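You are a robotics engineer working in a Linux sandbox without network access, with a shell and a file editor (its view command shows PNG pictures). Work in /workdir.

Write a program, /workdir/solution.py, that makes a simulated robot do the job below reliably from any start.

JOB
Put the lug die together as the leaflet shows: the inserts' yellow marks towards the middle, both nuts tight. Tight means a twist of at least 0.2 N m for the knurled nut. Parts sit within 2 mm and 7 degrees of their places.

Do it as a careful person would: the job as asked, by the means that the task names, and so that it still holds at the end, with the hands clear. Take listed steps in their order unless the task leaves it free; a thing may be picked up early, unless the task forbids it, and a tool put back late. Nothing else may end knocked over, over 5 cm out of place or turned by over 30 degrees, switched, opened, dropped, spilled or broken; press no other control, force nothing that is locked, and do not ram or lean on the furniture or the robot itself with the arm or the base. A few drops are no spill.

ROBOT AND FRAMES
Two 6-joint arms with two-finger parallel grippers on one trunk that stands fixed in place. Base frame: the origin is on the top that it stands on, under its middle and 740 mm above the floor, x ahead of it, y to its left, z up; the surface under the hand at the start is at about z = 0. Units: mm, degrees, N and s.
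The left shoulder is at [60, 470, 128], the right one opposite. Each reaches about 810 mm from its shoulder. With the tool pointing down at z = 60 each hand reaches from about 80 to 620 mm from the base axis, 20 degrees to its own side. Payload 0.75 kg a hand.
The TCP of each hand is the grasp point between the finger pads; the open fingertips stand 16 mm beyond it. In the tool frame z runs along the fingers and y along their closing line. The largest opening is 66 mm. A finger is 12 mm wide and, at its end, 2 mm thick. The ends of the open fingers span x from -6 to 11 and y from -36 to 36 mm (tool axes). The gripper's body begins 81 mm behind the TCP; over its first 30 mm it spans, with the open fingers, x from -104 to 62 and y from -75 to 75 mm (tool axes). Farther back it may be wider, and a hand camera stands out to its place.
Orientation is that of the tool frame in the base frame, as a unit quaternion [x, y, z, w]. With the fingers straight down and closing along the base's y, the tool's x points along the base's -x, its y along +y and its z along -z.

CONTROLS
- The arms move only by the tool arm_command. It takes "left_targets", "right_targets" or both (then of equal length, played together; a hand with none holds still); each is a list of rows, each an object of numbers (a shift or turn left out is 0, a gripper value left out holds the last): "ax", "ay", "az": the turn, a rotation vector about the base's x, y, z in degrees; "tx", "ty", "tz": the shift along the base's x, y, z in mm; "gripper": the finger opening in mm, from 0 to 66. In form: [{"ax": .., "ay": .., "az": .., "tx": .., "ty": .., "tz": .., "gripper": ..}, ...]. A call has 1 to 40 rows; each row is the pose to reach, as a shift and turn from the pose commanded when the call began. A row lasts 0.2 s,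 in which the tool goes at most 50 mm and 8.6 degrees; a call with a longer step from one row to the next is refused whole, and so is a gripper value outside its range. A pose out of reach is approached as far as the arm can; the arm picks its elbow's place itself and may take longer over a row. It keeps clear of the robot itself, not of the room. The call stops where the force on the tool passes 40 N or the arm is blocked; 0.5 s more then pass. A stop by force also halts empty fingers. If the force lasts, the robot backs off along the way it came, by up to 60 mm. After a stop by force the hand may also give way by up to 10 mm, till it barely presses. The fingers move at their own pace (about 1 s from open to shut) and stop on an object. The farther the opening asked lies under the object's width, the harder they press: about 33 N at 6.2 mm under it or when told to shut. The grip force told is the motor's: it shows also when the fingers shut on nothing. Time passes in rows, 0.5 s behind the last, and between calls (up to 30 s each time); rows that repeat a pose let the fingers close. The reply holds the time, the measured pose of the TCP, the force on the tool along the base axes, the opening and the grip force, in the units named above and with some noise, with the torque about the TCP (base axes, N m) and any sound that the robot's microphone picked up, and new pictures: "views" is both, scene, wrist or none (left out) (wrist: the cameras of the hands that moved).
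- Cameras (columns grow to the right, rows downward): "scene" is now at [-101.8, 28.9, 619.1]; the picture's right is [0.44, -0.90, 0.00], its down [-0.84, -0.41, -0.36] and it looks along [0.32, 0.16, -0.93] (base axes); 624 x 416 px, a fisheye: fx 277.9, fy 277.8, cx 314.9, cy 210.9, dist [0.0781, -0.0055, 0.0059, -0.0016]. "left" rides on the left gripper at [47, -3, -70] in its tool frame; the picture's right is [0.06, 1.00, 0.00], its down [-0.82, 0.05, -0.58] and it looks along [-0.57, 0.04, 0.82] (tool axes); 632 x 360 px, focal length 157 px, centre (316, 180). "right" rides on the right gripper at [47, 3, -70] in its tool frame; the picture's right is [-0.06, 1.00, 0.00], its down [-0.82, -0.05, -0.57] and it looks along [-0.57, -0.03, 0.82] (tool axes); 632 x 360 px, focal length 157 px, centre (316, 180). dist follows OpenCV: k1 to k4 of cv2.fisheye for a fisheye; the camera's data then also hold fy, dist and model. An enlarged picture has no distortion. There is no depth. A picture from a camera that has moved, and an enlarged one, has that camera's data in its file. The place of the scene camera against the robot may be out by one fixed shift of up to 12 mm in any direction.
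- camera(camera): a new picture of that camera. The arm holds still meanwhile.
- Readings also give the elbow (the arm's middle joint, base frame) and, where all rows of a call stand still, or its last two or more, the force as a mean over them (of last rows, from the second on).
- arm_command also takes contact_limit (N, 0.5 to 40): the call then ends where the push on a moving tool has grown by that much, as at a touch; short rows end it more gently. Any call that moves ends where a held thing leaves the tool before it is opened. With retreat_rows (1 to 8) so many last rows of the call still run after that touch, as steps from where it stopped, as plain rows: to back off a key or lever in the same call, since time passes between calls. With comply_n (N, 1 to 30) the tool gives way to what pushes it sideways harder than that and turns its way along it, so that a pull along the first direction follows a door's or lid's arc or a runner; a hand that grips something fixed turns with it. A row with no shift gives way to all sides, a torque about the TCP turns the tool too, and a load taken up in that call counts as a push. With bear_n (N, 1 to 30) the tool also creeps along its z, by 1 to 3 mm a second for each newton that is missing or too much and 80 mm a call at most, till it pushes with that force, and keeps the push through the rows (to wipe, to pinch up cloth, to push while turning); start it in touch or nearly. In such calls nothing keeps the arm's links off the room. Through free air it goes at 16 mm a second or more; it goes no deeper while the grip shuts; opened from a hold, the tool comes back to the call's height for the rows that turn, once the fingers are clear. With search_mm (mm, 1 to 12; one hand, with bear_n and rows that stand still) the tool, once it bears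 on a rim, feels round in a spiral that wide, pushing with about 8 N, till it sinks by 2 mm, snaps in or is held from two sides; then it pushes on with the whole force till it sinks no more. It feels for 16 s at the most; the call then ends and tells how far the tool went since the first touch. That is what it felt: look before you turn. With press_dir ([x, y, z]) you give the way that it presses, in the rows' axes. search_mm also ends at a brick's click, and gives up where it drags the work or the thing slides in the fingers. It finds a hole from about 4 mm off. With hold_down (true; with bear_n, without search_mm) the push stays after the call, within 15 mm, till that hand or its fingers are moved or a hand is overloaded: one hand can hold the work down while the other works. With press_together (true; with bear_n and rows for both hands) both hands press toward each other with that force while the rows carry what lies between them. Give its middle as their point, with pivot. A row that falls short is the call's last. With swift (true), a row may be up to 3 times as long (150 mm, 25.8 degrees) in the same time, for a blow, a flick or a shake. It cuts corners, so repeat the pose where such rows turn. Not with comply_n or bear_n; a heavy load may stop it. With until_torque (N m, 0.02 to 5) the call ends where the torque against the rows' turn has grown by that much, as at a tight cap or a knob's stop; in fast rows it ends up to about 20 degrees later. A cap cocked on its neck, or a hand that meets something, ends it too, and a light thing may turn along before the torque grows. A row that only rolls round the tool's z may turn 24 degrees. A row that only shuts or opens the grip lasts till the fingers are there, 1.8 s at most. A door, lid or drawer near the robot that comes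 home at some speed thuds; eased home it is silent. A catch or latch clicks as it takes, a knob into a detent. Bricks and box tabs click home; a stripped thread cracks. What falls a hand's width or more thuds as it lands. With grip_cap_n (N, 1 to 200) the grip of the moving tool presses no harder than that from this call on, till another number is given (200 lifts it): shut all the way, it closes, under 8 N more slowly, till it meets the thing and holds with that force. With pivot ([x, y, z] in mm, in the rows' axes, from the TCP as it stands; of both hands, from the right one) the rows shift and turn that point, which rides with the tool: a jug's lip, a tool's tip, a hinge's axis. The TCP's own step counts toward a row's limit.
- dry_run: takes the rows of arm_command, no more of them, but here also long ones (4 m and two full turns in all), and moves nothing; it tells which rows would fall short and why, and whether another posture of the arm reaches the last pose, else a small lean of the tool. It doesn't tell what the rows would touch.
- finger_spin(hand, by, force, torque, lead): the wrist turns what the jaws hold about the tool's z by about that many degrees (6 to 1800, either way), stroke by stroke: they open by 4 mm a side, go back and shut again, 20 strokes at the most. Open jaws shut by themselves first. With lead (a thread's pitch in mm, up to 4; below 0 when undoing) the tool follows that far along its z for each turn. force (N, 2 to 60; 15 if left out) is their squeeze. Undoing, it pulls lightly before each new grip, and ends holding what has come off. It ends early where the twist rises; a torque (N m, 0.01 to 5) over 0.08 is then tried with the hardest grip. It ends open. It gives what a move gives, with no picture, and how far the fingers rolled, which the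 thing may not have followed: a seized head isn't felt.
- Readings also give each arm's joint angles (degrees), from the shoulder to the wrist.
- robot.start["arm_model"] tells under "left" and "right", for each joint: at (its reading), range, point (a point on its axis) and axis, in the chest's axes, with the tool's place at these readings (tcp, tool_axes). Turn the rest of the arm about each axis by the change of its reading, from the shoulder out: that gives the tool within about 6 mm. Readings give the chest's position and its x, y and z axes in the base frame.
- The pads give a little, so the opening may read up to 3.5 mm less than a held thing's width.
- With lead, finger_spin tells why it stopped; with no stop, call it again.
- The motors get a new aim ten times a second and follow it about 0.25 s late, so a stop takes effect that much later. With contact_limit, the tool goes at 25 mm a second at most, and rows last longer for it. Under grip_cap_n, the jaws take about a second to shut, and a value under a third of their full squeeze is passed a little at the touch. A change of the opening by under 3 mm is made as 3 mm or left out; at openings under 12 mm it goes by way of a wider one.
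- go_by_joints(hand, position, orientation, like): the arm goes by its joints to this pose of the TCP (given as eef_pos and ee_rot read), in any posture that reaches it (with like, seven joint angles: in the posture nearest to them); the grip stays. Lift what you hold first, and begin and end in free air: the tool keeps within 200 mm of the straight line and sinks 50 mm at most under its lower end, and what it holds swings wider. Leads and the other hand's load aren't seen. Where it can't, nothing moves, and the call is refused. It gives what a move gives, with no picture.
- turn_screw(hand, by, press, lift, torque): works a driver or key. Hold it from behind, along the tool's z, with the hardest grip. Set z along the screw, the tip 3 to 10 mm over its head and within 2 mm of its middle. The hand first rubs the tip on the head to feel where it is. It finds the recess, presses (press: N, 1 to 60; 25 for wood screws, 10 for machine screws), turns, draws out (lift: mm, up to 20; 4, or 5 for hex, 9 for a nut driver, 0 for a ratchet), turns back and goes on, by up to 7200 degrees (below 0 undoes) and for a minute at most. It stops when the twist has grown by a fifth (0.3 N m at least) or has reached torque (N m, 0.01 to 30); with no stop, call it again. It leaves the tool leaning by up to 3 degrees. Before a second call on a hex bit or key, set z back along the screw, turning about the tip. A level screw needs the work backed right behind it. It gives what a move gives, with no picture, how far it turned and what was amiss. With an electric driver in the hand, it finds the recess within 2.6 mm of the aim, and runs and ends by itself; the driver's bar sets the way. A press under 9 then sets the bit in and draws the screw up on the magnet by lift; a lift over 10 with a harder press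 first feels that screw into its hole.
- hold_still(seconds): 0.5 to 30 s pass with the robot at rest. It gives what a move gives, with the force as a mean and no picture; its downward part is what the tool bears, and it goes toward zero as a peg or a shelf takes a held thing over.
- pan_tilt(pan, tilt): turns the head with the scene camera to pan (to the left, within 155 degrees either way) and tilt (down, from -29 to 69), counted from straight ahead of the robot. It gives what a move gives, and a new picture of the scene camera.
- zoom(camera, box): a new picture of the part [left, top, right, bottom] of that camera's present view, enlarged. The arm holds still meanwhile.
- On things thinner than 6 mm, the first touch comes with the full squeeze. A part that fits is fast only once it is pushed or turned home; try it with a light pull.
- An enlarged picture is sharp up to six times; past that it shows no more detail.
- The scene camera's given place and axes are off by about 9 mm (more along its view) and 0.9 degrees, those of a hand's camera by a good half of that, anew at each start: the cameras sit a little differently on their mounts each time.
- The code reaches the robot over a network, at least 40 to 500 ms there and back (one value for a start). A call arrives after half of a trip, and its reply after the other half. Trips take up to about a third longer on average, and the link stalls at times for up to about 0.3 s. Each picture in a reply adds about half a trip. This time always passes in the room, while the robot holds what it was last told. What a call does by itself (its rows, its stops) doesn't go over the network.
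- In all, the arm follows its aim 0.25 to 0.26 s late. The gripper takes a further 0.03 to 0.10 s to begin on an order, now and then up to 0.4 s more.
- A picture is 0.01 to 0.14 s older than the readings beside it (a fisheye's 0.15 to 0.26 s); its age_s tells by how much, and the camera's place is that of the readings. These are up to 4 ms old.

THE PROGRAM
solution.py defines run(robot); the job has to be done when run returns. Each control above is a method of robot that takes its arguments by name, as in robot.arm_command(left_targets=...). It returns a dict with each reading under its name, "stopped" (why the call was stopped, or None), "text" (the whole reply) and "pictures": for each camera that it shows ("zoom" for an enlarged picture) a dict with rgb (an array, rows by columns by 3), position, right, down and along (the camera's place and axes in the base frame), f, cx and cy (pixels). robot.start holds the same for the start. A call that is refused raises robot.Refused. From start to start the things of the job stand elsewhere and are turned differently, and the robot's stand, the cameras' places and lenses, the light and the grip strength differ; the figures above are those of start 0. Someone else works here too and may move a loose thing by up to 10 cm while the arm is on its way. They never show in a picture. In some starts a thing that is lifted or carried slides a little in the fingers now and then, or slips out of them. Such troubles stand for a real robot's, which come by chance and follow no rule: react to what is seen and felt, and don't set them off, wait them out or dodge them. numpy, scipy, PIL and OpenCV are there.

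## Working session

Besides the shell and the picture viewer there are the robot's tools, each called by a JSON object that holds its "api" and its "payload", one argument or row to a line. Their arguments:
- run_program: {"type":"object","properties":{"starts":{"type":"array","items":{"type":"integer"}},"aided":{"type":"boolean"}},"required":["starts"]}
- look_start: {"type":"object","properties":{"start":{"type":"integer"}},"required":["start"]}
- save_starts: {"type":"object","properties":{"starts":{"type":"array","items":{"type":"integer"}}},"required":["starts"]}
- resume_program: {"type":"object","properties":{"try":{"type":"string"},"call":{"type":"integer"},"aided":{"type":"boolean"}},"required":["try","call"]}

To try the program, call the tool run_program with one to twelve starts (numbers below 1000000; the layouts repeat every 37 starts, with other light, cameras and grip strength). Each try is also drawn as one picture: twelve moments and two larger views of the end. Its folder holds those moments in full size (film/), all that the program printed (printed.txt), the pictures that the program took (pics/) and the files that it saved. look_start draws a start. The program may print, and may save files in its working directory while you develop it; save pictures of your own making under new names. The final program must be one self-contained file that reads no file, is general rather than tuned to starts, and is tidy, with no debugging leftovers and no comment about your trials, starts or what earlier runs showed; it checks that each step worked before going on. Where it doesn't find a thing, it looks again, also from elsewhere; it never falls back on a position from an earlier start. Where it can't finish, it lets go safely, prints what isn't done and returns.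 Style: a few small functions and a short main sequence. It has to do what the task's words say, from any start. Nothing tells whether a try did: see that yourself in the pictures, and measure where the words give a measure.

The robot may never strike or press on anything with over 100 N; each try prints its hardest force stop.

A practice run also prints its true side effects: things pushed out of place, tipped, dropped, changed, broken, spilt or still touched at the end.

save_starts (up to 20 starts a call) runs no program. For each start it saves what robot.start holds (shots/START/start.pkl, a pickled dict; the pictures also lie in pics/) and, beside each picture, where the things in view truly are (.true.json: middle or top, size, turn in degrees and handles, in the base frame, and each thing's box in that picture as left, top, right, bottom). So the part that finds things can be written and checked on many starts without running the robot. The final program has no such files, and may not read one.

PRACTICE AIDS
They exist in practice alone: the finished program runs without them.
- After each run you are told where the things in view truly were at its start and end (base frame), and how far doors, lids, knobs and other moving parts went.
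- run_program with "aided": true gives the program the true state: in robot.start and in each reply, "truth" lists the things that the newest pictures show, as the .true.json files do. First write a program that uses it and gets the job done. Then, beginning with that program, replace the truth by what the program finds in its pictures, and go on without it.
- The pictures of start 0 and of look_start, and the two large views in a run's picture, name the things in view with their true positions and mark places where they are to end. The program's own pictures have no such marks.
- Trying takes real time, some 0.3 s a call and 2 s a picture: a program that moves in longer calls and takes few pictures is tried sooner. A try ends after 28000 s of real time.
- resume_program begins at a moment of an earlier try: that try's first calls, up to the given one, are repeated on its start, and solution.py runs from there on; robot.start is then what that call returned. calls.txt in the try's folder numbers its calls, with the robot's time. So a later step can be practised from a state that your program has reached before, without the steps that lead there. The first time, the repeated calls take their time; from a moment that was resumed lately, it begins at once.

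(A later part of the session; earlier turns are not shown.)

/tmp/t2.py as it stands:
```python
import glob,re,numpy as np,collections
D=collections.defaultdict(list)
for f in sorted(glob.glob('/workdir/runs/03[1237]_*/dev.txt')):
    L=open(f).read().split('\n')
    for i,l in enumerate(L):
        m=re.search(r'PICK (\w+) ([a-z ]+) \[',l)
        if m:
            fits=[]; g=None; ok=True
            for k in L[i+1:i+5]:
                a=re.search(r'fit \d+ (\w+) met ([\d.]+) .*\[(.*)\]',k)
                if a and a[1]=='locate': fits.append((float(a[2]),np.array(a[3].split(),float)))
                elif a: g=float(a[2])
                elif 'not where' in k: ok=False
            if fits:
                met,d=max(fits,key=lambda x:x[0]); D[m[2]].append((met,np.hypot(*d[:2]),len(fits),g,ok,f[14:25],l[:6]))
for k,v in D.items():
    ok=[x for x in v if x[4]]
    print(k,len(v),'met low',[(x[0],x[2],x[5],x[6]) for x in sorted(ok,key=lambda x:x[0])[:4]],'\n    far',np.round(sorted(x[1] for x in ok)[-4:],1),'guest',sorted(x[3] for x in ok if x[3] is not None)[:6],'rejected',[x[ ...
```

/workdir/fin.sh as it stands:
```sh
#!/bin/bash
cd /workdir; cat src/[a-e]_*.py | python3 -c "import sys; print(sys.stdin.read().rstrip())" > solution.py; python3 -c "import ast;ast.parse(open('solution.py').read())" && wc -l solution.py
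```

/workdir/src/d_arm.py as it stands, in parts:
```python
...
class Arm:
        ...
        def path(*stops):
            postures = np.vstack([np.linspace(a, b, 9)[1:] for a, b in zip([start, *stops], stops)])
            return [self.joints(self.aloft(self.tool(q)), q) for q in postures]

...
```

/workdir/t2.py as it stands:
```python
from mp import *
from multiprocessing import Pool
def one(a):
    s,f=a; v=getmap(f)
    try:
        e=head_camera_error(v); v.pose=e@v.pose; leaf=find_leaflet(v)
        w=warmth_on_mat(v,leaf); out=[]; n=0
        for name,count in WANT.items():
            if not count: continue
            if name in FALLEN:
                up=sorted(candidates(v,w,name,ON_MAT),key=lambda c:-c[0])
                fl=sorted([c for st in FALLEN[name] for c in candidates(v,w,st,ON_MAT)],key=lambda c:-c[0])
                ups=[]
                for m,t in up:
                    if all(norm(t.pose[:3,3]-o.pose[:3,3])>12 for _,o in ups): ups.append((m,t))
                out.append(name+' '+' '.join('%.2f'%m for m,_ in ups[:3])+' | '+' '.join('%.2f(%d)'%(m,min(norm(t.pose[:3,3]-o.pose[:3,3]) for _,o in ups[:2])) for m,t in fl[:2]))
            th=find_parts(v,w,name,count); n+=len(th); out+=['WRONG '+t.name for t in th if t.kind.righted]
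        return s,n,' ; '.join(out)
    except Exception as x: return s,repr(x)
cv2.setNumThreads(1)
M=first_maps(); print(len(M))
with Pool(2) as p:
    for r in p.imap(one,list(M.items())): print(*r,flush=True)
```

```bash
cd /workdir && tail -42 runs/054_start7/dev.txt | cut -c1-230
```

```text
[346] PICK right holder plate [391.26 -47.7   89.65] lean 15 q [ 48.  35.  79.  16.  53. -46.] st 502
[354]   fit 72 locate met 0.90 n 424 f 279 [-0.1  -0.57  0.06 -0.01  0.04 -0.1 ]
[354]   INSPECT holder plate [391.8 -47.8   0.1  -0.    0.   89.6] [([392.0, -42.0, 7.0], 90.0, 0)]
[362]   sink 0.20 in 7 [-0.51 -0.36  0.2   0.7  -0.39 -0.04] F [-0.2, -0.3, 3.0] gate 
[363]   grip 0 -> 53.8
[363]   heave from [ 47.44  34.63  80.3   15.96  52.19 -46.24] 14.189604995289887
[365]   heave [ 47.42  26.36  75.32  14.06  67.38 -42.79]
[368] DROP holder plate on die base
[369]   grip 66 -> 65.8
[386] SURVEY 12 [('die', 207, -56, 1), ('pin', 242, -244, -84), ('hol', 189, 16, 2), ('was', 364, -201, 60), ('ins', 424, 281, -81), ('ins', 519, 307, -174), ('run', 235, 269, 89), ('nut', 154, -354, 0), ('nut', 106, -272, 0), ('s
[386]   now [('holder plate', [189.0, 16.0, -0.0, -0.0, 0.0, 2.0])] [([188.0, 18.0, 7.0], 2.0, 0)]
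[386] PICK right holder plate [188.59  15.82   1.51] lean 0 q [74. 36. 77.  4. 66. 75.] st 510
[390]   fit 73 locate met 0.95 n 458 f 252 [ 0.32 -0.17 -0.04  0.   -0.04 -0.05]
[390]   INSPECT holder plate [188.9  15.7  -0.    0.   -0.    1.5] [([188.0, 18.0, 7.0], 2.0, 0)]
[395]   sink 16.19 in 4 [ 0.08  1.6  16.19  0.89 -0.34  0.08] F [2.0, 7.2, 14.1] gate 
[395] TROUBLE fill Trouble the fingers do not get round the holder plate 
[395] RECOVER
[396]   grip 66 -> 66.0
[413] SURVEY 12 [('die', 207, -56, 1), ('pin', 242, -244, -84), ('hol', 189, 16, 2), ('was', 364, -201, 60), ('ins', 424, 281, -81), ('ins', 519, 307, -174), ('run', 235, 269, 90), ('nut', 154, -354, 0), ('nut', 106, -272, 0), ('s
[413] PICK right holder plate [ 188.59   15.81 -178.49] lean 0 q [  75.   36.   77.    3.   66. -104.] st 508
[418]   fit 74 locate met 0.93 n 461 f 253 [ 0.24 -0.09  0.07 -0.02 -0.01 -0.03]
[418]   INSPECT holder plate [188.8  15.7   0.1  -0.   -0.    1.5] [([188.0, 18.0, 7.0], 2.0, 0)]
[423]   sink 16.10 in 4 [-0.44  0.9  16.1   1.05 -0.27  0.1 ] F [1.3, 4.7, 10.6] gate 
[423] TROUBLE fill Trouble the fingers do not get round the holder plate 
[423] RECOVER
[424]   grip 66 -> 65.8
[442] SURVEY 12 [('die', 207, -56, 1), ('pin', 242, -244, -84), ('hol', 189, 16, 2), ('was', 364, -201, 60), ('ins', 424, 281, -81), ('ins', 519, 307, -174), ('run', 235, 269, 90), ('nut', 154, -354, 0), ('nut', 106, -272, 0), ('s
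[442] PICK right holder plate [188.6   15.81   1.51] lean 0 q [74. 36. 77.  4. 66. 75.] st 510
[446]   fit 75 locate met 0.96 n 468 f 252 [ 0.36  0.04  0.79 -0.02 -0.02 -0.01]
[446]   INSPECT holder plate [189.   15.9   0.8  -0.   -0.    1.5] [([188.0, 18.0, 7.0], 2.0, 0)]
[451]   sink 15.15 in 4 [-0.48  0.83 15.15  1.03 -0.35 -0.06] F [0.7, 3.8, 19.0] gate 
[451] TROUBLE fill Trouble the fingers do not get round the holder plate 
[451]  fetch
    self.pick(arm, part, *how)
    ~~~~~~~~~^^^^^^^^^^^^^^^^^
  File "solution.py", line 1688, in g
    o = f(*a, **k)
  File "solution.py", line 1287, in pick
    raise Trouble(f'the fingers do not get round the {part.name}')
<run_path>.Trouble: the fingers do not get round the holder plate

[451] RESULT holder None
```

```bash
cd /workdir && ./fin.sh && awk 'length>125' solution.py; rm -rf src_055; cp -r src src_055; cp solution.py final_055.py; pgrep -f t2.py; df -h /workdir | tail -1; free -m | head -2
```

```text
1637 solution.py
/dev/vda        252G   20G   62G  25% /
               total        used        free      shared  buff/cache   available
Mem:            3984         409        3414          13         455        3574
```

{"api": "run_program", "payload": {
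  "starts": [334,335,336,337,338,339,340,341,342,343]
}}

```text
start 334: the program ran to its end; ended at 2110 s after 1474 calls; force stops 0; side effects: none; picture: runs/055_start334/film.png
truly, at the start (base frame, mm): die base middle [283.0, 34.0, 43.0], turned -87.0 degrees; spacer rail middle [352.0, 225.0, 17.0], turned -77.0 degrees; spacer rail middle [151.0, 138.0, 17.0], turned -108.0 degrees; ejector plate middle [188.0, 332.0, 5.0], turned 22.0 degrees; return spring middle [33.0, -272.0, 12.0], turned 67.0 degrees; return spring middle [342.0, -160.0, 12.0], turned -45.0 degrees; holder plate middle [406.0, -55.0, 7.0], turned -91.0 degrees; runner block middle [419.0, 76.0, 8.0], turned 26.0 degrees; cavity insert middle [255.0, 200.0, 8.0], turned -170.0 degrees; cavity insert middle [434.0, 371.0, 8.0], turned 106.0 degrees; sprue cone middle [344.0, -225.0, 15.0], turned 145.0 degrees; washer middle [238.0, -256.0, 15.0], turned -90.0 degrees; washer middle [238.0, -306.0, 15.0], turned -90.0 degrees; knurled nut middle [223.0, -169.0, 11.0], turned -108.0 degrees; knurled nut middle [362.0, -384.0, 11.0], turned -75.0 degrees; washer rest middle [238.0, -281.0, 8.0], turned -90.0 degrees
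truly, at the end (base frame, mm): die base middle [283.0, 34.0, 43.0], turned -87.0 degrees; spacer rail middle [286.0, -29.0, 35.0], turned -87.0 degrees; spacer rail middle [279.0, 97.0, 35.0], turned -87.0 degrees; ejector plate middle [283.0, 33.0, 23.0], turned 93.0 degrees; ejector pin middle [268.0, 59.0, 47.0], turned -118.0 degrees; ejector pin middle [271.0, 6.0, 47.0], turned 167.0 degrees; ejector pin middle [294.0, 60.0, 47.0], turned -162.0 degrees; ejector pin middle [297.0, 7.0, 47.0], turned -86.0 degrees; return spring middle [285.0, -7.0, 40.0], turned -171.0 degrees; holder plate middle [283.0, 34.0, 59.0], turned -87.0 degrees; runner block middle [284.0, 33.0, 67.0], turned 93.0 degrees; cavity insert middle [282.0, 59.0, 67.0], turned -87.0 degrees; cavity insert middle [285.0, 7.0, 67.0], turned 93.0 degrees; core pin middle [281.0, 7.0, 75.0], turned -132.0 degrees; core pin middle [286.0, 59.0, 75.0], turned -59.0 degrees; sprue cone middle [284.0, 33.0, 80.0], turned 108.0 degrees
A nut is tight at 0.44 N m
A nut is tight at 0.41 N m

start 335: the program ran to its end; ended at 1216 s after 863 calls; force stops 0; side effects: none; picture: runs/055_start335/film.png
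truly, at the start (base frame, mm): die base middle [229.0, -40.0, 43.0], turned -90.0 degrees; spacer rail middle [415.0, 134.0, 17.0], turned -75.0 degrees; spacer rail middle [321.0, 309.0, 17.0], turned 141.0 degrees; ejector plate middle [284.0, 183.0, 5.0], turned -169.0 degrees; ejector pin middle [254.0, -185.0, 32.0], turned -100.0 degrees; ejector pin middle [249.0, -218.0, 32.0], turned -100.0 degrees; ejector pin middle [243.0, -250.0, 32.0], turned -100.0 degrees; ejector pin middle [238.0, -283.0, 32.0], turned -100.0 degrees; return spring middle [143.0, -271.0, 12.0], turned -121.0 degrees; return spring middle [448.0, -335.0, 12.0], turned -31.0 degrees; holder plate middle [332.0, 18.0, 7.0], turned 88.0 degrees; runner block middle [423.0, 214.0, 8.0], turned 134.0 degrees; cavity insert middle [118.0, 12.0, 8.0], turned 89.0 degrees; cavity insert middle [406.0, 288.0, 8.0], turned -83.0 degrees; washer middle [327.0, -189.0, 15.0], turned -95.0 degrees; washer middle [322.0, -239.0, 15.0], turned -95.0 degrees
truly, at the end (base frame, mm): die base middle [229.0, -40.0, 43.0], turned -90.0 degrees; spacer rail middle [229.0, -103.0, 35.0], turned -90.0 degrees; spacer rail middle [229.0, 23.0, 35.0], turned 90.0 degrees; ejector plate middle [229.0, -40.0, 23.0], turned -90.0 degrees; holder plate middle [229.0, -40.0, 59.0], turned 90.0 degrees; runner block middle [400.0, 233.0, 10.0], turned -13.0 degrees; cavity insert middle [118.0, 12.0, 8.0], turned 89.0 degrees; cavity insert middle [406.0, 288.0, 8.0], turned -83.0 degrees; sprue cone middle [425.0, -287.0, 15.0], turned -53.0 degrees; washer middle [327.0, -189.0, 15.0], turned -95.0 degrees; washer middle [322.0, -239.0, 15.0], turned -95.0 degrees; knurled nut middle [306.0, -351.0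, 11.0], turned 26.0 degrees; knurled nut middle [382.0, -168.0, 11.0], turned 160.0 degrees; thumb nut middle [231.0, -665.0, 7.0], turned -90.0 degrees; cam middle [344.0, -697.0, 15.0], turned 0.0 degrees; pin stand middle [222.0, -235.0, 7.0], turned -102.0 degrees
Trying again: the left arm was stopped: stopped in row 6 (left hand): the held thing left the tool; the commanded pose is now the measured one
Trying again: the runner block is not where it was
Trying again: the runner block is not where it was
Trying again: the runner block is not where it was
Trying again: no runner block is in sight
Trying again: the runner block is not where it was
Stopped: the runner block is not where it was. Not done: put in the runner block; put in the insert; put in the insert; put in the sprue cone; put in the core pin; put in the core pin; put in the washer; put in the washer; put in the nut; put in the nut; tighten the nut; tighten the nut

start 336: the program ran to its end; ended at 1902 s after 1224 calls; force stops 0; side effects: none; picture: runs/055_start336/film.png
truly, at the start (base frame, mm): die base middle [135.0, 37.0, 43.0], turned -87.0 degrees; spacer rail middle [296.0, 142.0, 17.0], turned -127.0 degrees; spacer rail middle [110.0, -140.0, 17.0], turned -29.0 degrees; ejector plate middle [25.0, 280.0, 5.0], turned -108.0 degrees; return spring middle [326.0, -95.0, 12.0], turned 0.0 degrees; return spring middle [35.0, -250.0, 12.0], turned 177.0 degrees; holder plate middle [254.0, 12.0, 7.0], turned -99.0 degrees; runner block middle [212.0, 178.0, 8.0], turned -27.0 degrees; cavity insert middle [333.0, 250.0, 8.0], turned 63.0 degrees; cavity insert middle [121.0, 191.0, 8.0], turned -149.0 degrees; sprue cone middle [232.0, -96.0, 15.0],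 turned 171.0 degrees; washer middle [234.0, -187.0, 15.0], turned -92.0 degrees; washer middle [232.0, -237.0, 15.0], turned -92.0 degrees; knurled nut middle [317.0, -335.0, 11.0], turned 11.0 degrees; knurled nut middle [324.0, -218.0, 11.0], turned 116.0 degrees; die leaflet middle [485.0, 0.0, 133.0], turned -90.0 degrees
truly, at the end (base frame, mm): die base middle [135.0, 37.0, 43.0], turned -88.0 degrees; spacer rail middle [132.0, 100.0, 35.0], turned -87.0 degrees; spacer rail middle [138.0, -26.0, 35.0], turned -88.0 degrees; ejector plate middle [135.0, 37.0, 23.0], turned -87.0 degrees; ejector pin middle [147.0, 64.0, 47.0], turned 138.0 degrees; ejector pin middle [121.0, 63.0, 47.0], turned -118.0 degrees; ejector pin middle [123.0, 10.0, 47.0], turned -26.0 degrees; ejector pin middle [150.0, 11.0, 47.0], turned -111.0 degrees; return spring middle [133.0, 77.0, 40.0], turned -20.0 degrees; holder plate middle [135.0, 38.0, 59.0], turned -87.0 degrees; runner block middle [136.0, 38.0, 67.0], turned -87.0 degrees; cavity insert middle [136.0, 11.0, 67.0], turned 92.0 degrees; cavity insert middle [134.0, 64.0, 67.0], turned -87.0 degrees; core pin middle [132.0, 11.0, 75.0], turned -101.0 degrees; core pin middle [138.0, 64.0, 75.0], turned -28.0 degrees; sprue cone middle [136.0, 38.0, 80.0], turned -143.0 degrees
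Trying again: the insert was not gripped
A nut is tight at 0.49 N m
A nut is tight at 0.48 N m

start 337: the program ran to its end; ended at 2338 s after 1253 calls; force stops 0; side effects: none; picture: runs/055_start337/film.png
truly, at the start (base frame, mm): die base middle [220.0, 13.0, 43.0], turned -81.0 degrees; spacer rail middle [306.0, 216.0, 17.0], turned 59.0 degrees; spacer rail middle [248.0, 359.0, 17.0], turned -153.0 degrees; ejector plate middle [349.0, 81.0, 5.0], turned 171.0 degrees; ejector pin middle [166.0, -231.0, 32.0], turned -73.0 degrees; ejector pin middle [176.0, -262.0, 32.0], turned -73.0 degrees; ejector pin middle [186.0, -294.0, 32.0], turned -73.0 degrees; ejector pin middle [196.0, -325.0, 32.0], turned -73.0 degrees; return spring middle [281.0, -136.0, 12.0], turned -18.0 degrees; return spring middle [520.0, -245.0, 12.0], turned -20.0 degrees; holder plate middle [413.0, 386.0, 7.0], turned 22.0 degrees; runner block middle [228.0, 270.0, 8.0], turned 119.0 degrees; cavity insert middle [178.0, 166.0, 8.0], turned -68.0 degrees; cavity insert middle [542.0, 289.0, 8.0], turned 141.0 degrees; sprue cone middle [309.0, -82.0, 15.0], turned 121.0 degrees; washer middle [298.0, -238.0, 15.0], turned -103.0 degrees
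truly, at the end (base frame, mm): die base middle [219.0, 13.0, 43.0], turned -81.0 degrees; spacer rail middle [209.0, 75.0, 35.0], turned 99.0 degrees; spacer rail middle [230.0, -49.0, 35.0], turned -81.0 degrees; ejector plate middle [219.0, 13.0, 23.0], turned 100.0 degrees; ejector pin middle [202.0, 37.0, 47.0], turned -28.0 degrees; ejector pin middle [228.0, 42.0, 47.0], turned 54.0 degrees; ejector pin middle [211.0, -15.0, 47.0], turned -19.0 degrees; ejector pin middle [236.0, -11.0, 47.0], turned -81.0 degrees; return spring middle [213.0, 53.0, 40.0], turned -13.0 degrees; holder plate middle [219.0, 14.0, 59.0], turned -81.0 degrees; runner block middle [220.0, 12.0, 67.0], turned 99.0 degrees; cavity insert middle [214.0, 39.0, 67.0], turned -81.0 degrees; cavity insert middle [223.0, -13.0, 67.0], turned 99.0 degrees; core pin middle [218.0, -14.0, 75.0], turned -39.0 degrees; core pin middle [219.0, 40.0, 75.0], turned 39.0 degrees; sprue cone middle [220.0, 12.0, 80.0], turned -168.0 degrees
Trying again: the left arm was stopped: stopped in row 6 (left hand): the held thing left the tool; the commanded pose is now the measured one
A nut is tight at 0.43 N m
A nut is tight at 0.40 N m

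start 338: the program ran to its end; ended at 1947 s after 1163 calls; force stops 0; side effects: none; picture: runs/055_start338/film.png
truly, at the start (base frame, mm): die base middle [188.0, -11.0, 43.0], turned 87.0 degrees; spacer rail middle [315.0, 131.0, 17.0], turned -2.0 degrees; spacer rail middle [265.0, 315.0, 17.0], turned -98.0 degrees; ejector plate middle [352.0, 245.0, 5.0], turned 10.0 degrees; return spring middle [330.0, 59.0, 12.0], turned -166.0 degrees; return spring middle [391.0, -218.0, 12.0], turned -44.0 degrees; holder plate middle [404.0, 13.0, 7.0], turned -104.0 degrees; runner block middle [177.0, 196.0, 8.0], turned 10.0 degrees; cavity insert middle [410.0, 404.0, 8.0], turned -63.0 degrees; cavity insert middle [432.0, 170.0, 8.0], turned -19.0 degrees; sprue cone middle [304.0, -139.0, 15.0], turned 117.0 degrees; washer middle [260.0, -240.0, 15.0], turned -113.0 degrees; washer middle [240.0, -286.0, 15.0], turned -113.0 degrees; knurled nut middle [355.0, -107.0, 11.0], turned -89.0 degrees; knurled nut middle [317.0, -378.0, 11.0], turned 86.0 degrees; washer rest middle [250.0, -263.0, 8.0], turned -113.0 degrees
truly, at the end (base frame, mm): die base middle [188.0, -11.0, 43.0], turned 87.0 degrees; spacer rail middle [191.0, 52.0, 35.0], turned -93.0 degrees; spacer rail middle [185.0, -74.0, 35.0], turned -93.0 degrees; ejector plate middle [188.0, -11.0, 23.0], turned -93.0 degrees; ejector pin middle [177.0, 16.0, 47.0], turned -106.0 degrees; ejector pin middle [203.0, 15.0, 47.0], turned 176.0 degrees; ejector pin middle [174.0, -37.0, 47.0], turned -30.0 degrees; ejector pin middle [200.0, -39.0, 47.0], turned -87.0 degrees; return spring middle [190.0, 30.0, 40.0], turned 155.0 degrees; return spring middle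 [186.0, -51.0, 40.0], turned 17.0 degrees; holder plate middle [188.0, -11.0, 59.0], turned -93.0 degrees; runner block middle [188.0, -10.0, 67.0], turned -93.0 degrees; cavity insert middle [187.0, -38.0, 67.0], turned 87.0 degrees; cavity insert middle [189.0, 16.0, 67.0], turned -93.0 degrees; core pin middle [182.0, -38.0, 75.0], turned -79.0 degrees; core pin middle [194.0, 16.0, 75.0], turned -78.0 degrees
A nut is tight at 0.47 N m
A nut is tight at 0.48 N m

start 339: the program ran to its end; ended at 1752 s after 1216 calls; force stops 0; side effects: none; picture: runs/055_start339/film.png
truly, at the start (base frame, mm): die base middle [231.0, -34.0, 43.0], turned -108.0 degrees; spacer rail middle [239.0, 387.0, 17.0], turned 132.0 degrees; spacer rail middle [196.0, 198.0, 17.0], turned 153.0 degrees; ejector plate middle [341.0, 171.0, 5.0], turned -79.0 degrees; ejector pin middle [275.0, -216.0, 32.0], turned -107.0 degrees; ejector pin middle [265.0, -248.0, 32.0], turned -107.0 degrees; ejector pin middle [256.0, -280.0, 32.0], turned -107.0 degrees; ejector pin middle [246.0, -311.0, 32.0], turned -107.0 degrees; return spring middle [314.0, -397.0, 12.0], turned 122.0 degrees; holder plate middle [432.0, -12.0, 7.0], turned -84.0 degrees; runner block middle [242.0, 273.0, 8.0], turned 123.0 degrees; cavity insert middle [434.0, 149.0, 8.0], turned 44.0 degrees; cavity insert middle [405.0, 327.0, 8.0], turned 61.0 degrees; sprue cone middle [460.0, -118.0, 15.0], turned -156.0 degrees; washer middle [335.0, -218.0, 15.0], turned -89.0 degrees; washer middle [336.0, -268.0, 15.0], turned -89.0 degrees
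truly, at the end (base frame, mm): die base middle [232.0, -34.0, 43.0], turned -108.0 degrees; spacer rail middle [212.0, -94.0, 35.0], turned -108.0 degrees; spacer rail middle [251.0, 26.0, 35.0], turned 72.0 degrees; ejector plate middle [231.0, -34.0, 23.0], turned -108.0 degrees; ejector pin middle [227.0, -4.0, 47.0], turned -102.0 degrees; ejector pin middle [252.0, -12.0, 47.0], turned 170.0 degrees; ejector pin middle [211.0, -55.0, 47.0], turned -31.0 degrees; ejector pin middle [236.0, -63.0, 47.0], turned -136.0 degrees; holder plate middle [232.0, -33.0, 59.0], turned -108.0 degrees; runner block middle [232.0, -32.0, 67.0], turned -108.0 degrees; cavity insert middle [240.0, -7.0, 67.0], turned -108.0 degrees; cavity insert middle [224.0, -59.0, 67.0], turned 72.0 degrees; core pin middle [219.0, -57.0, 75.0], turned -93.0 degrees; core pin middle [245.0, -9.0, 75.0], turned -93.0 degrees; sprue cone middle [232.0, -32.0, 80.0], turned -118.0 degrees; knurled nut middle [251.0, 26.0, 79.0], turned -118.0 degrees
A nut is tight at 0.36 N m
A nut is tight at 0.47 N m

start 340: the program ran to its end; ended at 1982 s after 1323 calls; force stops 0; side effects: none; picture: runs/055_start340/film.png
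truly, at the start (base frame, mm): die base middle [206.0, -53.0, 43.0], turned 2.0 degrees; spacer rail middle [248.0, 224.0, 17.0], turned -82.0 degrees; spacer rail middle [239.0, 46.0, 17.0], turned -54.0 degrees; ejector plate middle [327.0, 279.0, 5.0], turned -82.0 degrees; ejector pin middle [258.0, -189.0, 32.0], turned -83.0 degrees; ejector pin middle [262.0, -222.0, 32.0], turned -83.0 degrees; ejector pin middle [266.0, -255.0, 32.0], turned -83.0 degrees; ejector pin middle [270.0, -287.0, 32.0], turned -83.0 degrees; holder plate middle [392.0, -42.0, 7.0], turned 90.0 degrees; runner block middle [232.0, 272.0, 8.0], turned -90.0 degrees; cavity insert middle [421.0, 288.0, 8.0], turned -80.0 degrees; cavity insert middle [516.0, 315.0, 8.0], turned -174.0 degrees; washer middle [379.0, -174.0, 15.0], turned -120.0 degrees; washer middle [354.0, -218.0, 15.0], turned -120.0 degrees; knurled nut middle [108.0, -271.0, 11.0], turned -127.0 degrees; knurled nut middle [158.0, -351.0, 11.0], turned -1.0 degrees
truly, at the end (base frame, mm): die base middle [206.0, -55.0, 43.0], turned 2.0 degrees; spacer rail middle [143.0, -57.0, 35.0], turned 5.0 degrees; spacer rail middle [269.0, -52.0, 35.0], turned 3.0 degrees; ejector plate middle [206.0, -55.0, 23.0], turned -178.0 degrees; ejector pin middle [233.0, -67.0, 47.0], turned -88.0 degrees; ejector pin middle [179.0, -44.0, 47.0], turned -103.0 degrees; ejector pin middle [180.0, -69.0, 47.0], turned -178.0 degrees; return spring middle [246.0, -54.0, 40.0], turned 113.0 degrees; holder plate middle [206.0, -55.0, 59.0], turned 2.0 degrees; runner block middle [204.0, -55.0, 67.0], turned -178.0 degrees; cavity insert middle [179.0, -56.0, 67.0], turned 2.0 degrees; cavity insert middle [231.0, -54.0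, 67.0], turned -178.0 degrees; core pin middle [179.0, -52.0, 75.0], turned -148.0 degrees; washer middle [269.0, -52.0, 67.0], turned -164.0 degrees; washer middle [143.0, -57.0, 67.0], turned -163.0 degrees; knurled nut middle [269.0, -52.0, 79.0], turned -137.0 degrees
Trying again: the nut was not gripped
A nut is tight at 0.38 N m
A nut is tight at 0.46 N m

start 341: the program ran to its end; ended at 2122 s after 1223 calls; force stops 0; side effects: none; picture: runs/055_start341/film.png
truly, at the start (base frame, mm): die base middle [117.0, -27.0, 43.0], turned -82.0 degrees; spacer rail middle [-23.0, 300.0, 17.0], turned -52.0 degrees; spacer rail middle [235.0, 139.0, 17.0], turned 106.0 degrees; ejector plate middle [267.0, 309.0, 5.0], turned -143.0 degrees; holder plate middle [268.0, -44.0, 7.0], turned 85.0 degrees; runner block middle [219.0, 89.0, 8.0], turned -95.0 degrees; cavity insert middle [299.0, 128.0, 8.0], turned 11.0 degrees; cavity insert middle [285.0, 427.0, 8.0], turned -18.0 degrees; washer middle [211.0, -171.0, 15.0], turned -68.0 degrees; washer middle [229.0, -217.0, 15.0], turned -68.0 degrees; knurled nut middle [296.0, -178.0, 11.0], turned 122.0 degrees; knurled nut middle [299.0, -274.0, 11.0], turned -77.0 degrees; washer rest middle [220.0, -194.0, 8.0], turned -68.0 degrees; pin stand middle [85.0, -258.0, 7.0], turned -91.0 degrees; door plate middle [316.0, -696.0, 15.0], turned -90.0 degrees; cam middle [244.0, -697.0, 15.0], turned 0.0 degrees
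truly, at the end (base frame, mm): die base middle [117.0, -27.0, 43.0], turned -82.0 degrees; spacer rail middle [125.0, -90.0, 35.0], turned 98.0 degrees; spacer rail middle [108.0, 35.0, 35.0], turned 98.0 degrees; ejector plate middle [117.0, -27.0, 23.0], turned 98.0 degrees; ejector pin middle [126.0, 1.0, 47.0], turned 172.0 degrees; ejector pin middle [100.0, -3.0, 47.0], turned -112.0 degrees; ejector pin middle [108.0, -55.0, 47.0], turned -37.0 degrees; ejector pin middle [134.0, -52.0, 47.0], turned -127.0 degrees; holder plate middle [117.0, -27.0, 59.0], turned 98.0 degrees; runner block middle [117.0, -27.0, 67.0], turned -82.0 degrees; cavity insert middle [121.0, -53.0, 67.0], turned 98.0 degrees; cavity insert middle [113.0, -1.0, 67.0], turned -82.0 degrees; core pin middle [116.0, -53.0, 75.0], turned -97.0 degrees; core pin middle [117.0, -1.0, 75.0], turned -51.0 degrees; sprue cone middle [117.0, -27.0, 80.0], turned -52.0 degrees; knurled nut middle [108.0, 35.0, 79.0], turned 141.0 degrees
A nut is tight at 0.51 N m
A nut is tight at 0.50 N m

start 342: the program ran to its end; ended at 1714 s after 1160 calls; force stops 0; side effects: none; picture: runs/055_start342/film.png
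truly, at the start (base frame, mm): die base middle [214.0, 0.0, 43.0], turned -83.0 degrees; spacer rail middle [175.0, 185.0, 17.0], turned 154.0 degrees; spacer rail middle [97.0, 163.0, 17.0], turned 51.0 degrees; ejector plate middle [333.0, 155.0, 5.0], turned 81.0 degrees; ejector pin middle [272.0, -261.0, 32.0], turned -121.0 degrees; ejector pin middle [255.0, -290.0, 32.0], turned -121.0 degrees; ejector pin middle [238.0, -318.0, 32.0], turned -121.0 degrees; ejector pin middle [221.0, -347.0, 32.0], turned -121.0 degrees; return spring middle [185.0, -182.0, 12.0], turned 171.0 degrees; return spring middle [466.0, -296.0, 12.0], turned 162.0 degrees; holder plate middle [349.0, -23.0, 7.0], turned -109.0 degrees; runner block middle [364.0, 328.0, 8.0], turned 73.0 degrees; cavity insert middle [255.0, 161.0, 8.0], turned -14.0 degrees; cavity insert middle [538.0, 314.0, 8.0], turned 168.0 degrees; core pin middle [238.0, -241.0, 17.0], turned -121.0 degrees; core pin middle [221.0, -269.0, 17.0], turned -121.0 degrees
truly, at the end (base frame, mm): die base middle [214.0, 0.0, 43.0], turned -83.0 degrees; spacer rail middle [221.0, -63.0, 35.0], turned 97.0 degrees; spacer rail middle [205.0, 62.0, 35.0], turned 97.0 degrees; ejector plate middle [213.0, -1.0, 23.0], turned 97.0 degrees; ejector pin middle [197.0, 24.0, 47.0], turned -112.0 degrees; ejector pin middle [223.0, 27.0, 47.0], turned 172.0 degrees; ejector pin middle [204.0, -29.0, 47.0], turned -27.0 degrees; ejector pin middle [230.0, -26.0, 47.0], turned -114.0 degrees; return spring middle [219.0, -41.0, 40.0], turned 76.0 degrees; holder plate middle [213.0, 0.0, 59.0], turned -83.0 degrees; runner block middle [213.0, -1.0, 67.0], turned 97.0 degrees; cavity insert middle [210.0,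 25.0, 67.0], turned -83.0 degrees; cavity insert middle [217.0, -27.0, 67.0], turned 97.0 degrees; core pin middle [215.0, 26.0, 75.0], turned -38.0 degrees; core pin middle [212.0, -27.0, 75.0], turned -98.0 degrees; sprue cone middle [213.0, -1.0, 80.0], turned -56.0 degrees
A nut is tight at 0.41 N m
A nut is tight at 0.39 N m

start 343: the program ran to its end; ended at 1858 s after 1235 calls; force stops 0; side effects: none; picture: runs/055_start343/film.png
truly, at the start (base frame, mm): die base middle [290.0, -24.0, 43.0], turned -92.0 degrees; spacer rail middle [21.0, 211.0, 17.0], turned 26.0 degrees; spacer rail middle [361.0, 322.0, 17.0], turned -9.0 degrees; ejector plate middle [464.0, 359.0, 5.0], turned 164.0 degrees; ejector pin middle [278.0, -178.0, 32.0], turned -102.0 degrees; ejector pin middle [271.0, -210.0, 32.0], turned -102.0 degrees; ejector pin middle [264.0, -242.0, 32.0], turned -102.0 degrees; ejector pin middle [257.0, -274.0, 32.0], turned -102.0 degrees; return spring middle [278.0, -388.0, 12.0], turned 118.0 degrees; return spring middle [404.0, -184.0, 12.0], turned 104.0 degrees; holder plate middle [411.0, -34.0, 7.0], turned -106.0 degrees; runner block middle [270.0, 116.0, 8.0], turned 29.0 degrees; cavity insert middle [425.0, 188.0, 8.0], turned -80.0 degrees; cavity insert middle [358.0, 178.0, 8.0], turned 32.0 degrees; core pin middle [239.0, -169.0, 17.0], turned -102.0 degrees; core pin middle [232.0, -201.0, 17.0], turned -102.0 degrees
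truly, at the end (base frame, mm): die base middle [290.0, -24.0, 43.0], turned -92.0 degrees; spacer rail middle [288.0, -87.0, 35.0], turned -91.0 degrees; spacer rail middle [292.0, 39.0, 35.0], turned -92.0 degrees; ejector plate middle [290.0, -24.0, 23.0], turned 88.0 degrees; ejector pin middle [278.0, 4.0, 47.0], turned -124.0 degrees; ejector pin middle [304.0, 3.0, 47.0], turned 133.0 degrees; ejector pin middle [276.0, -49.0, 47.0], turned -34.0 degrees; ejector pin middle [302.0, -50.0, 47.0], turned -122.0 degrees; return spring middle [291.0, 17.0, 40.0], turned -46.0 degrees; holder plate middle [290.0, -23.0, 59.0], turned -92.0 degrees; runner block middle [290.0, -22.0, 67.0], turned 88.0 degrees; cavity insert middle [291.0, 4.0, 67.0], turned -92.0 degrees; cavity insert middle [289.0, -49.0, 67.0], turned 88.0 degrees; core pin middle [285.0, -48.0, 75.0], turned -107.0 degrees; core pin middle [296.0, 4.0, 75.0], turned -137.0 degrees; sprue cone middle [290.0, -22.0, 80.0], turned -39.0 degrees
A nut is tight at 0.50 N m
A nut is tight at 0.45 N m
```

```bash
cd /workdir; ls runs/055_start334/film | tail -5; ls runs/055_start334/pics | tail -8; cat fm.py | head -50
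```

```text
07_884s.png
08_1092s.png
09_1414s.png
10_1737s.png
11_2110s.png
966_zoom.json
966_zoom.png
967_zoom.json
967_zoom.png
985_zoom.json
985_zoom.png
986_zoom.json
986_zoom.png
from off import *
import json
def pic(f):
    j=json.load(open(f[:-3]+'json')); j['rgb']=cv2.imread(f)[...,::-1].copy(); return j
def maps(run):
    fs=sorted(glob.glob(f'runs/{run}/pics/*_scene.png'),key=lambda f:int(os.path.basename(f).split('_')[0])); out=[]
    for f in fs[1:]:
        n=int(os.path.basename(f).split('_')[0]); t=[f'runs/{run}/pics/{n+i:03d}_zoom.png' for i in range(1,13)]
        if all(map(os.path.exists,t)): out.append((n,t))
    return out
def build(t): return from_above([View(p,camera_pose(p)) for p in map(pic,t)])
```

View /workdir/runs/055_start335/film.png

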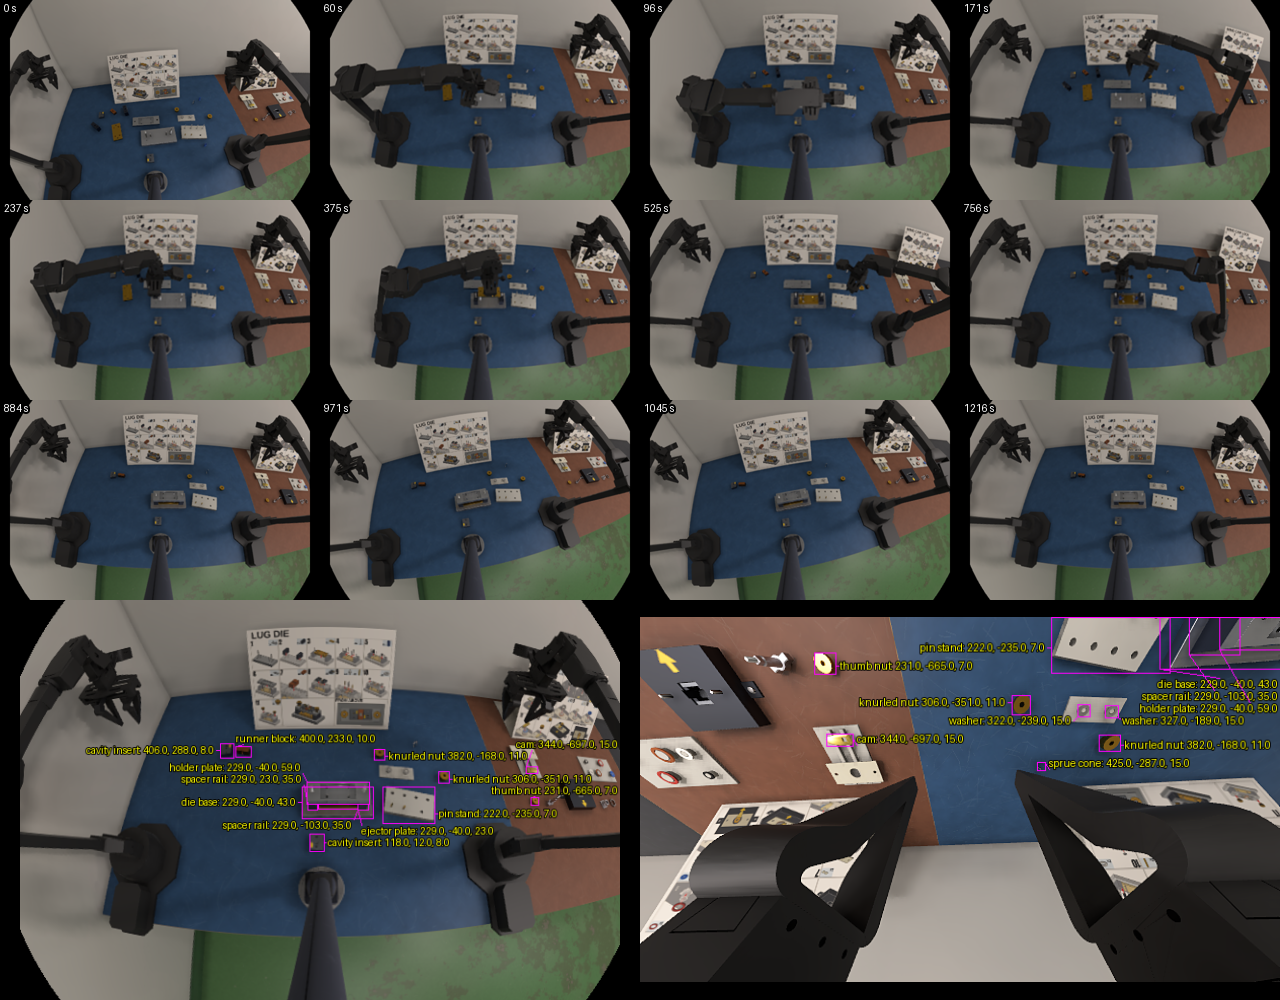

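```bash
cd /workdir && cat > a20.py <<'E'
from fm import *
run=sys.argv[1]; ims=[]
for s in sys.argv[2:]:
    fs=sorted(glob.glob(f'runs/{run}_start{s}/pics/*_zoom.png'),key=lambda f:int(os.path.basename(f).split('_')[0]))
    im=cv2.resize(cv2.imread(fs[-1]),(474,270)); cv2.putText(im,s,(5,20),0,.7,(0,255,255),2); ims.append(im)
while len(ims)%3: ims.append(ims[0]*0)
cv2.imwrite('t.png',np.vstack([np.hstack(ims[i:i+3]) for i in range(0,len(ims),3)]))
E
python3 a20.py 055 334 335 336 337 338 339 340 341 342 343
```

```text
(no output)
```

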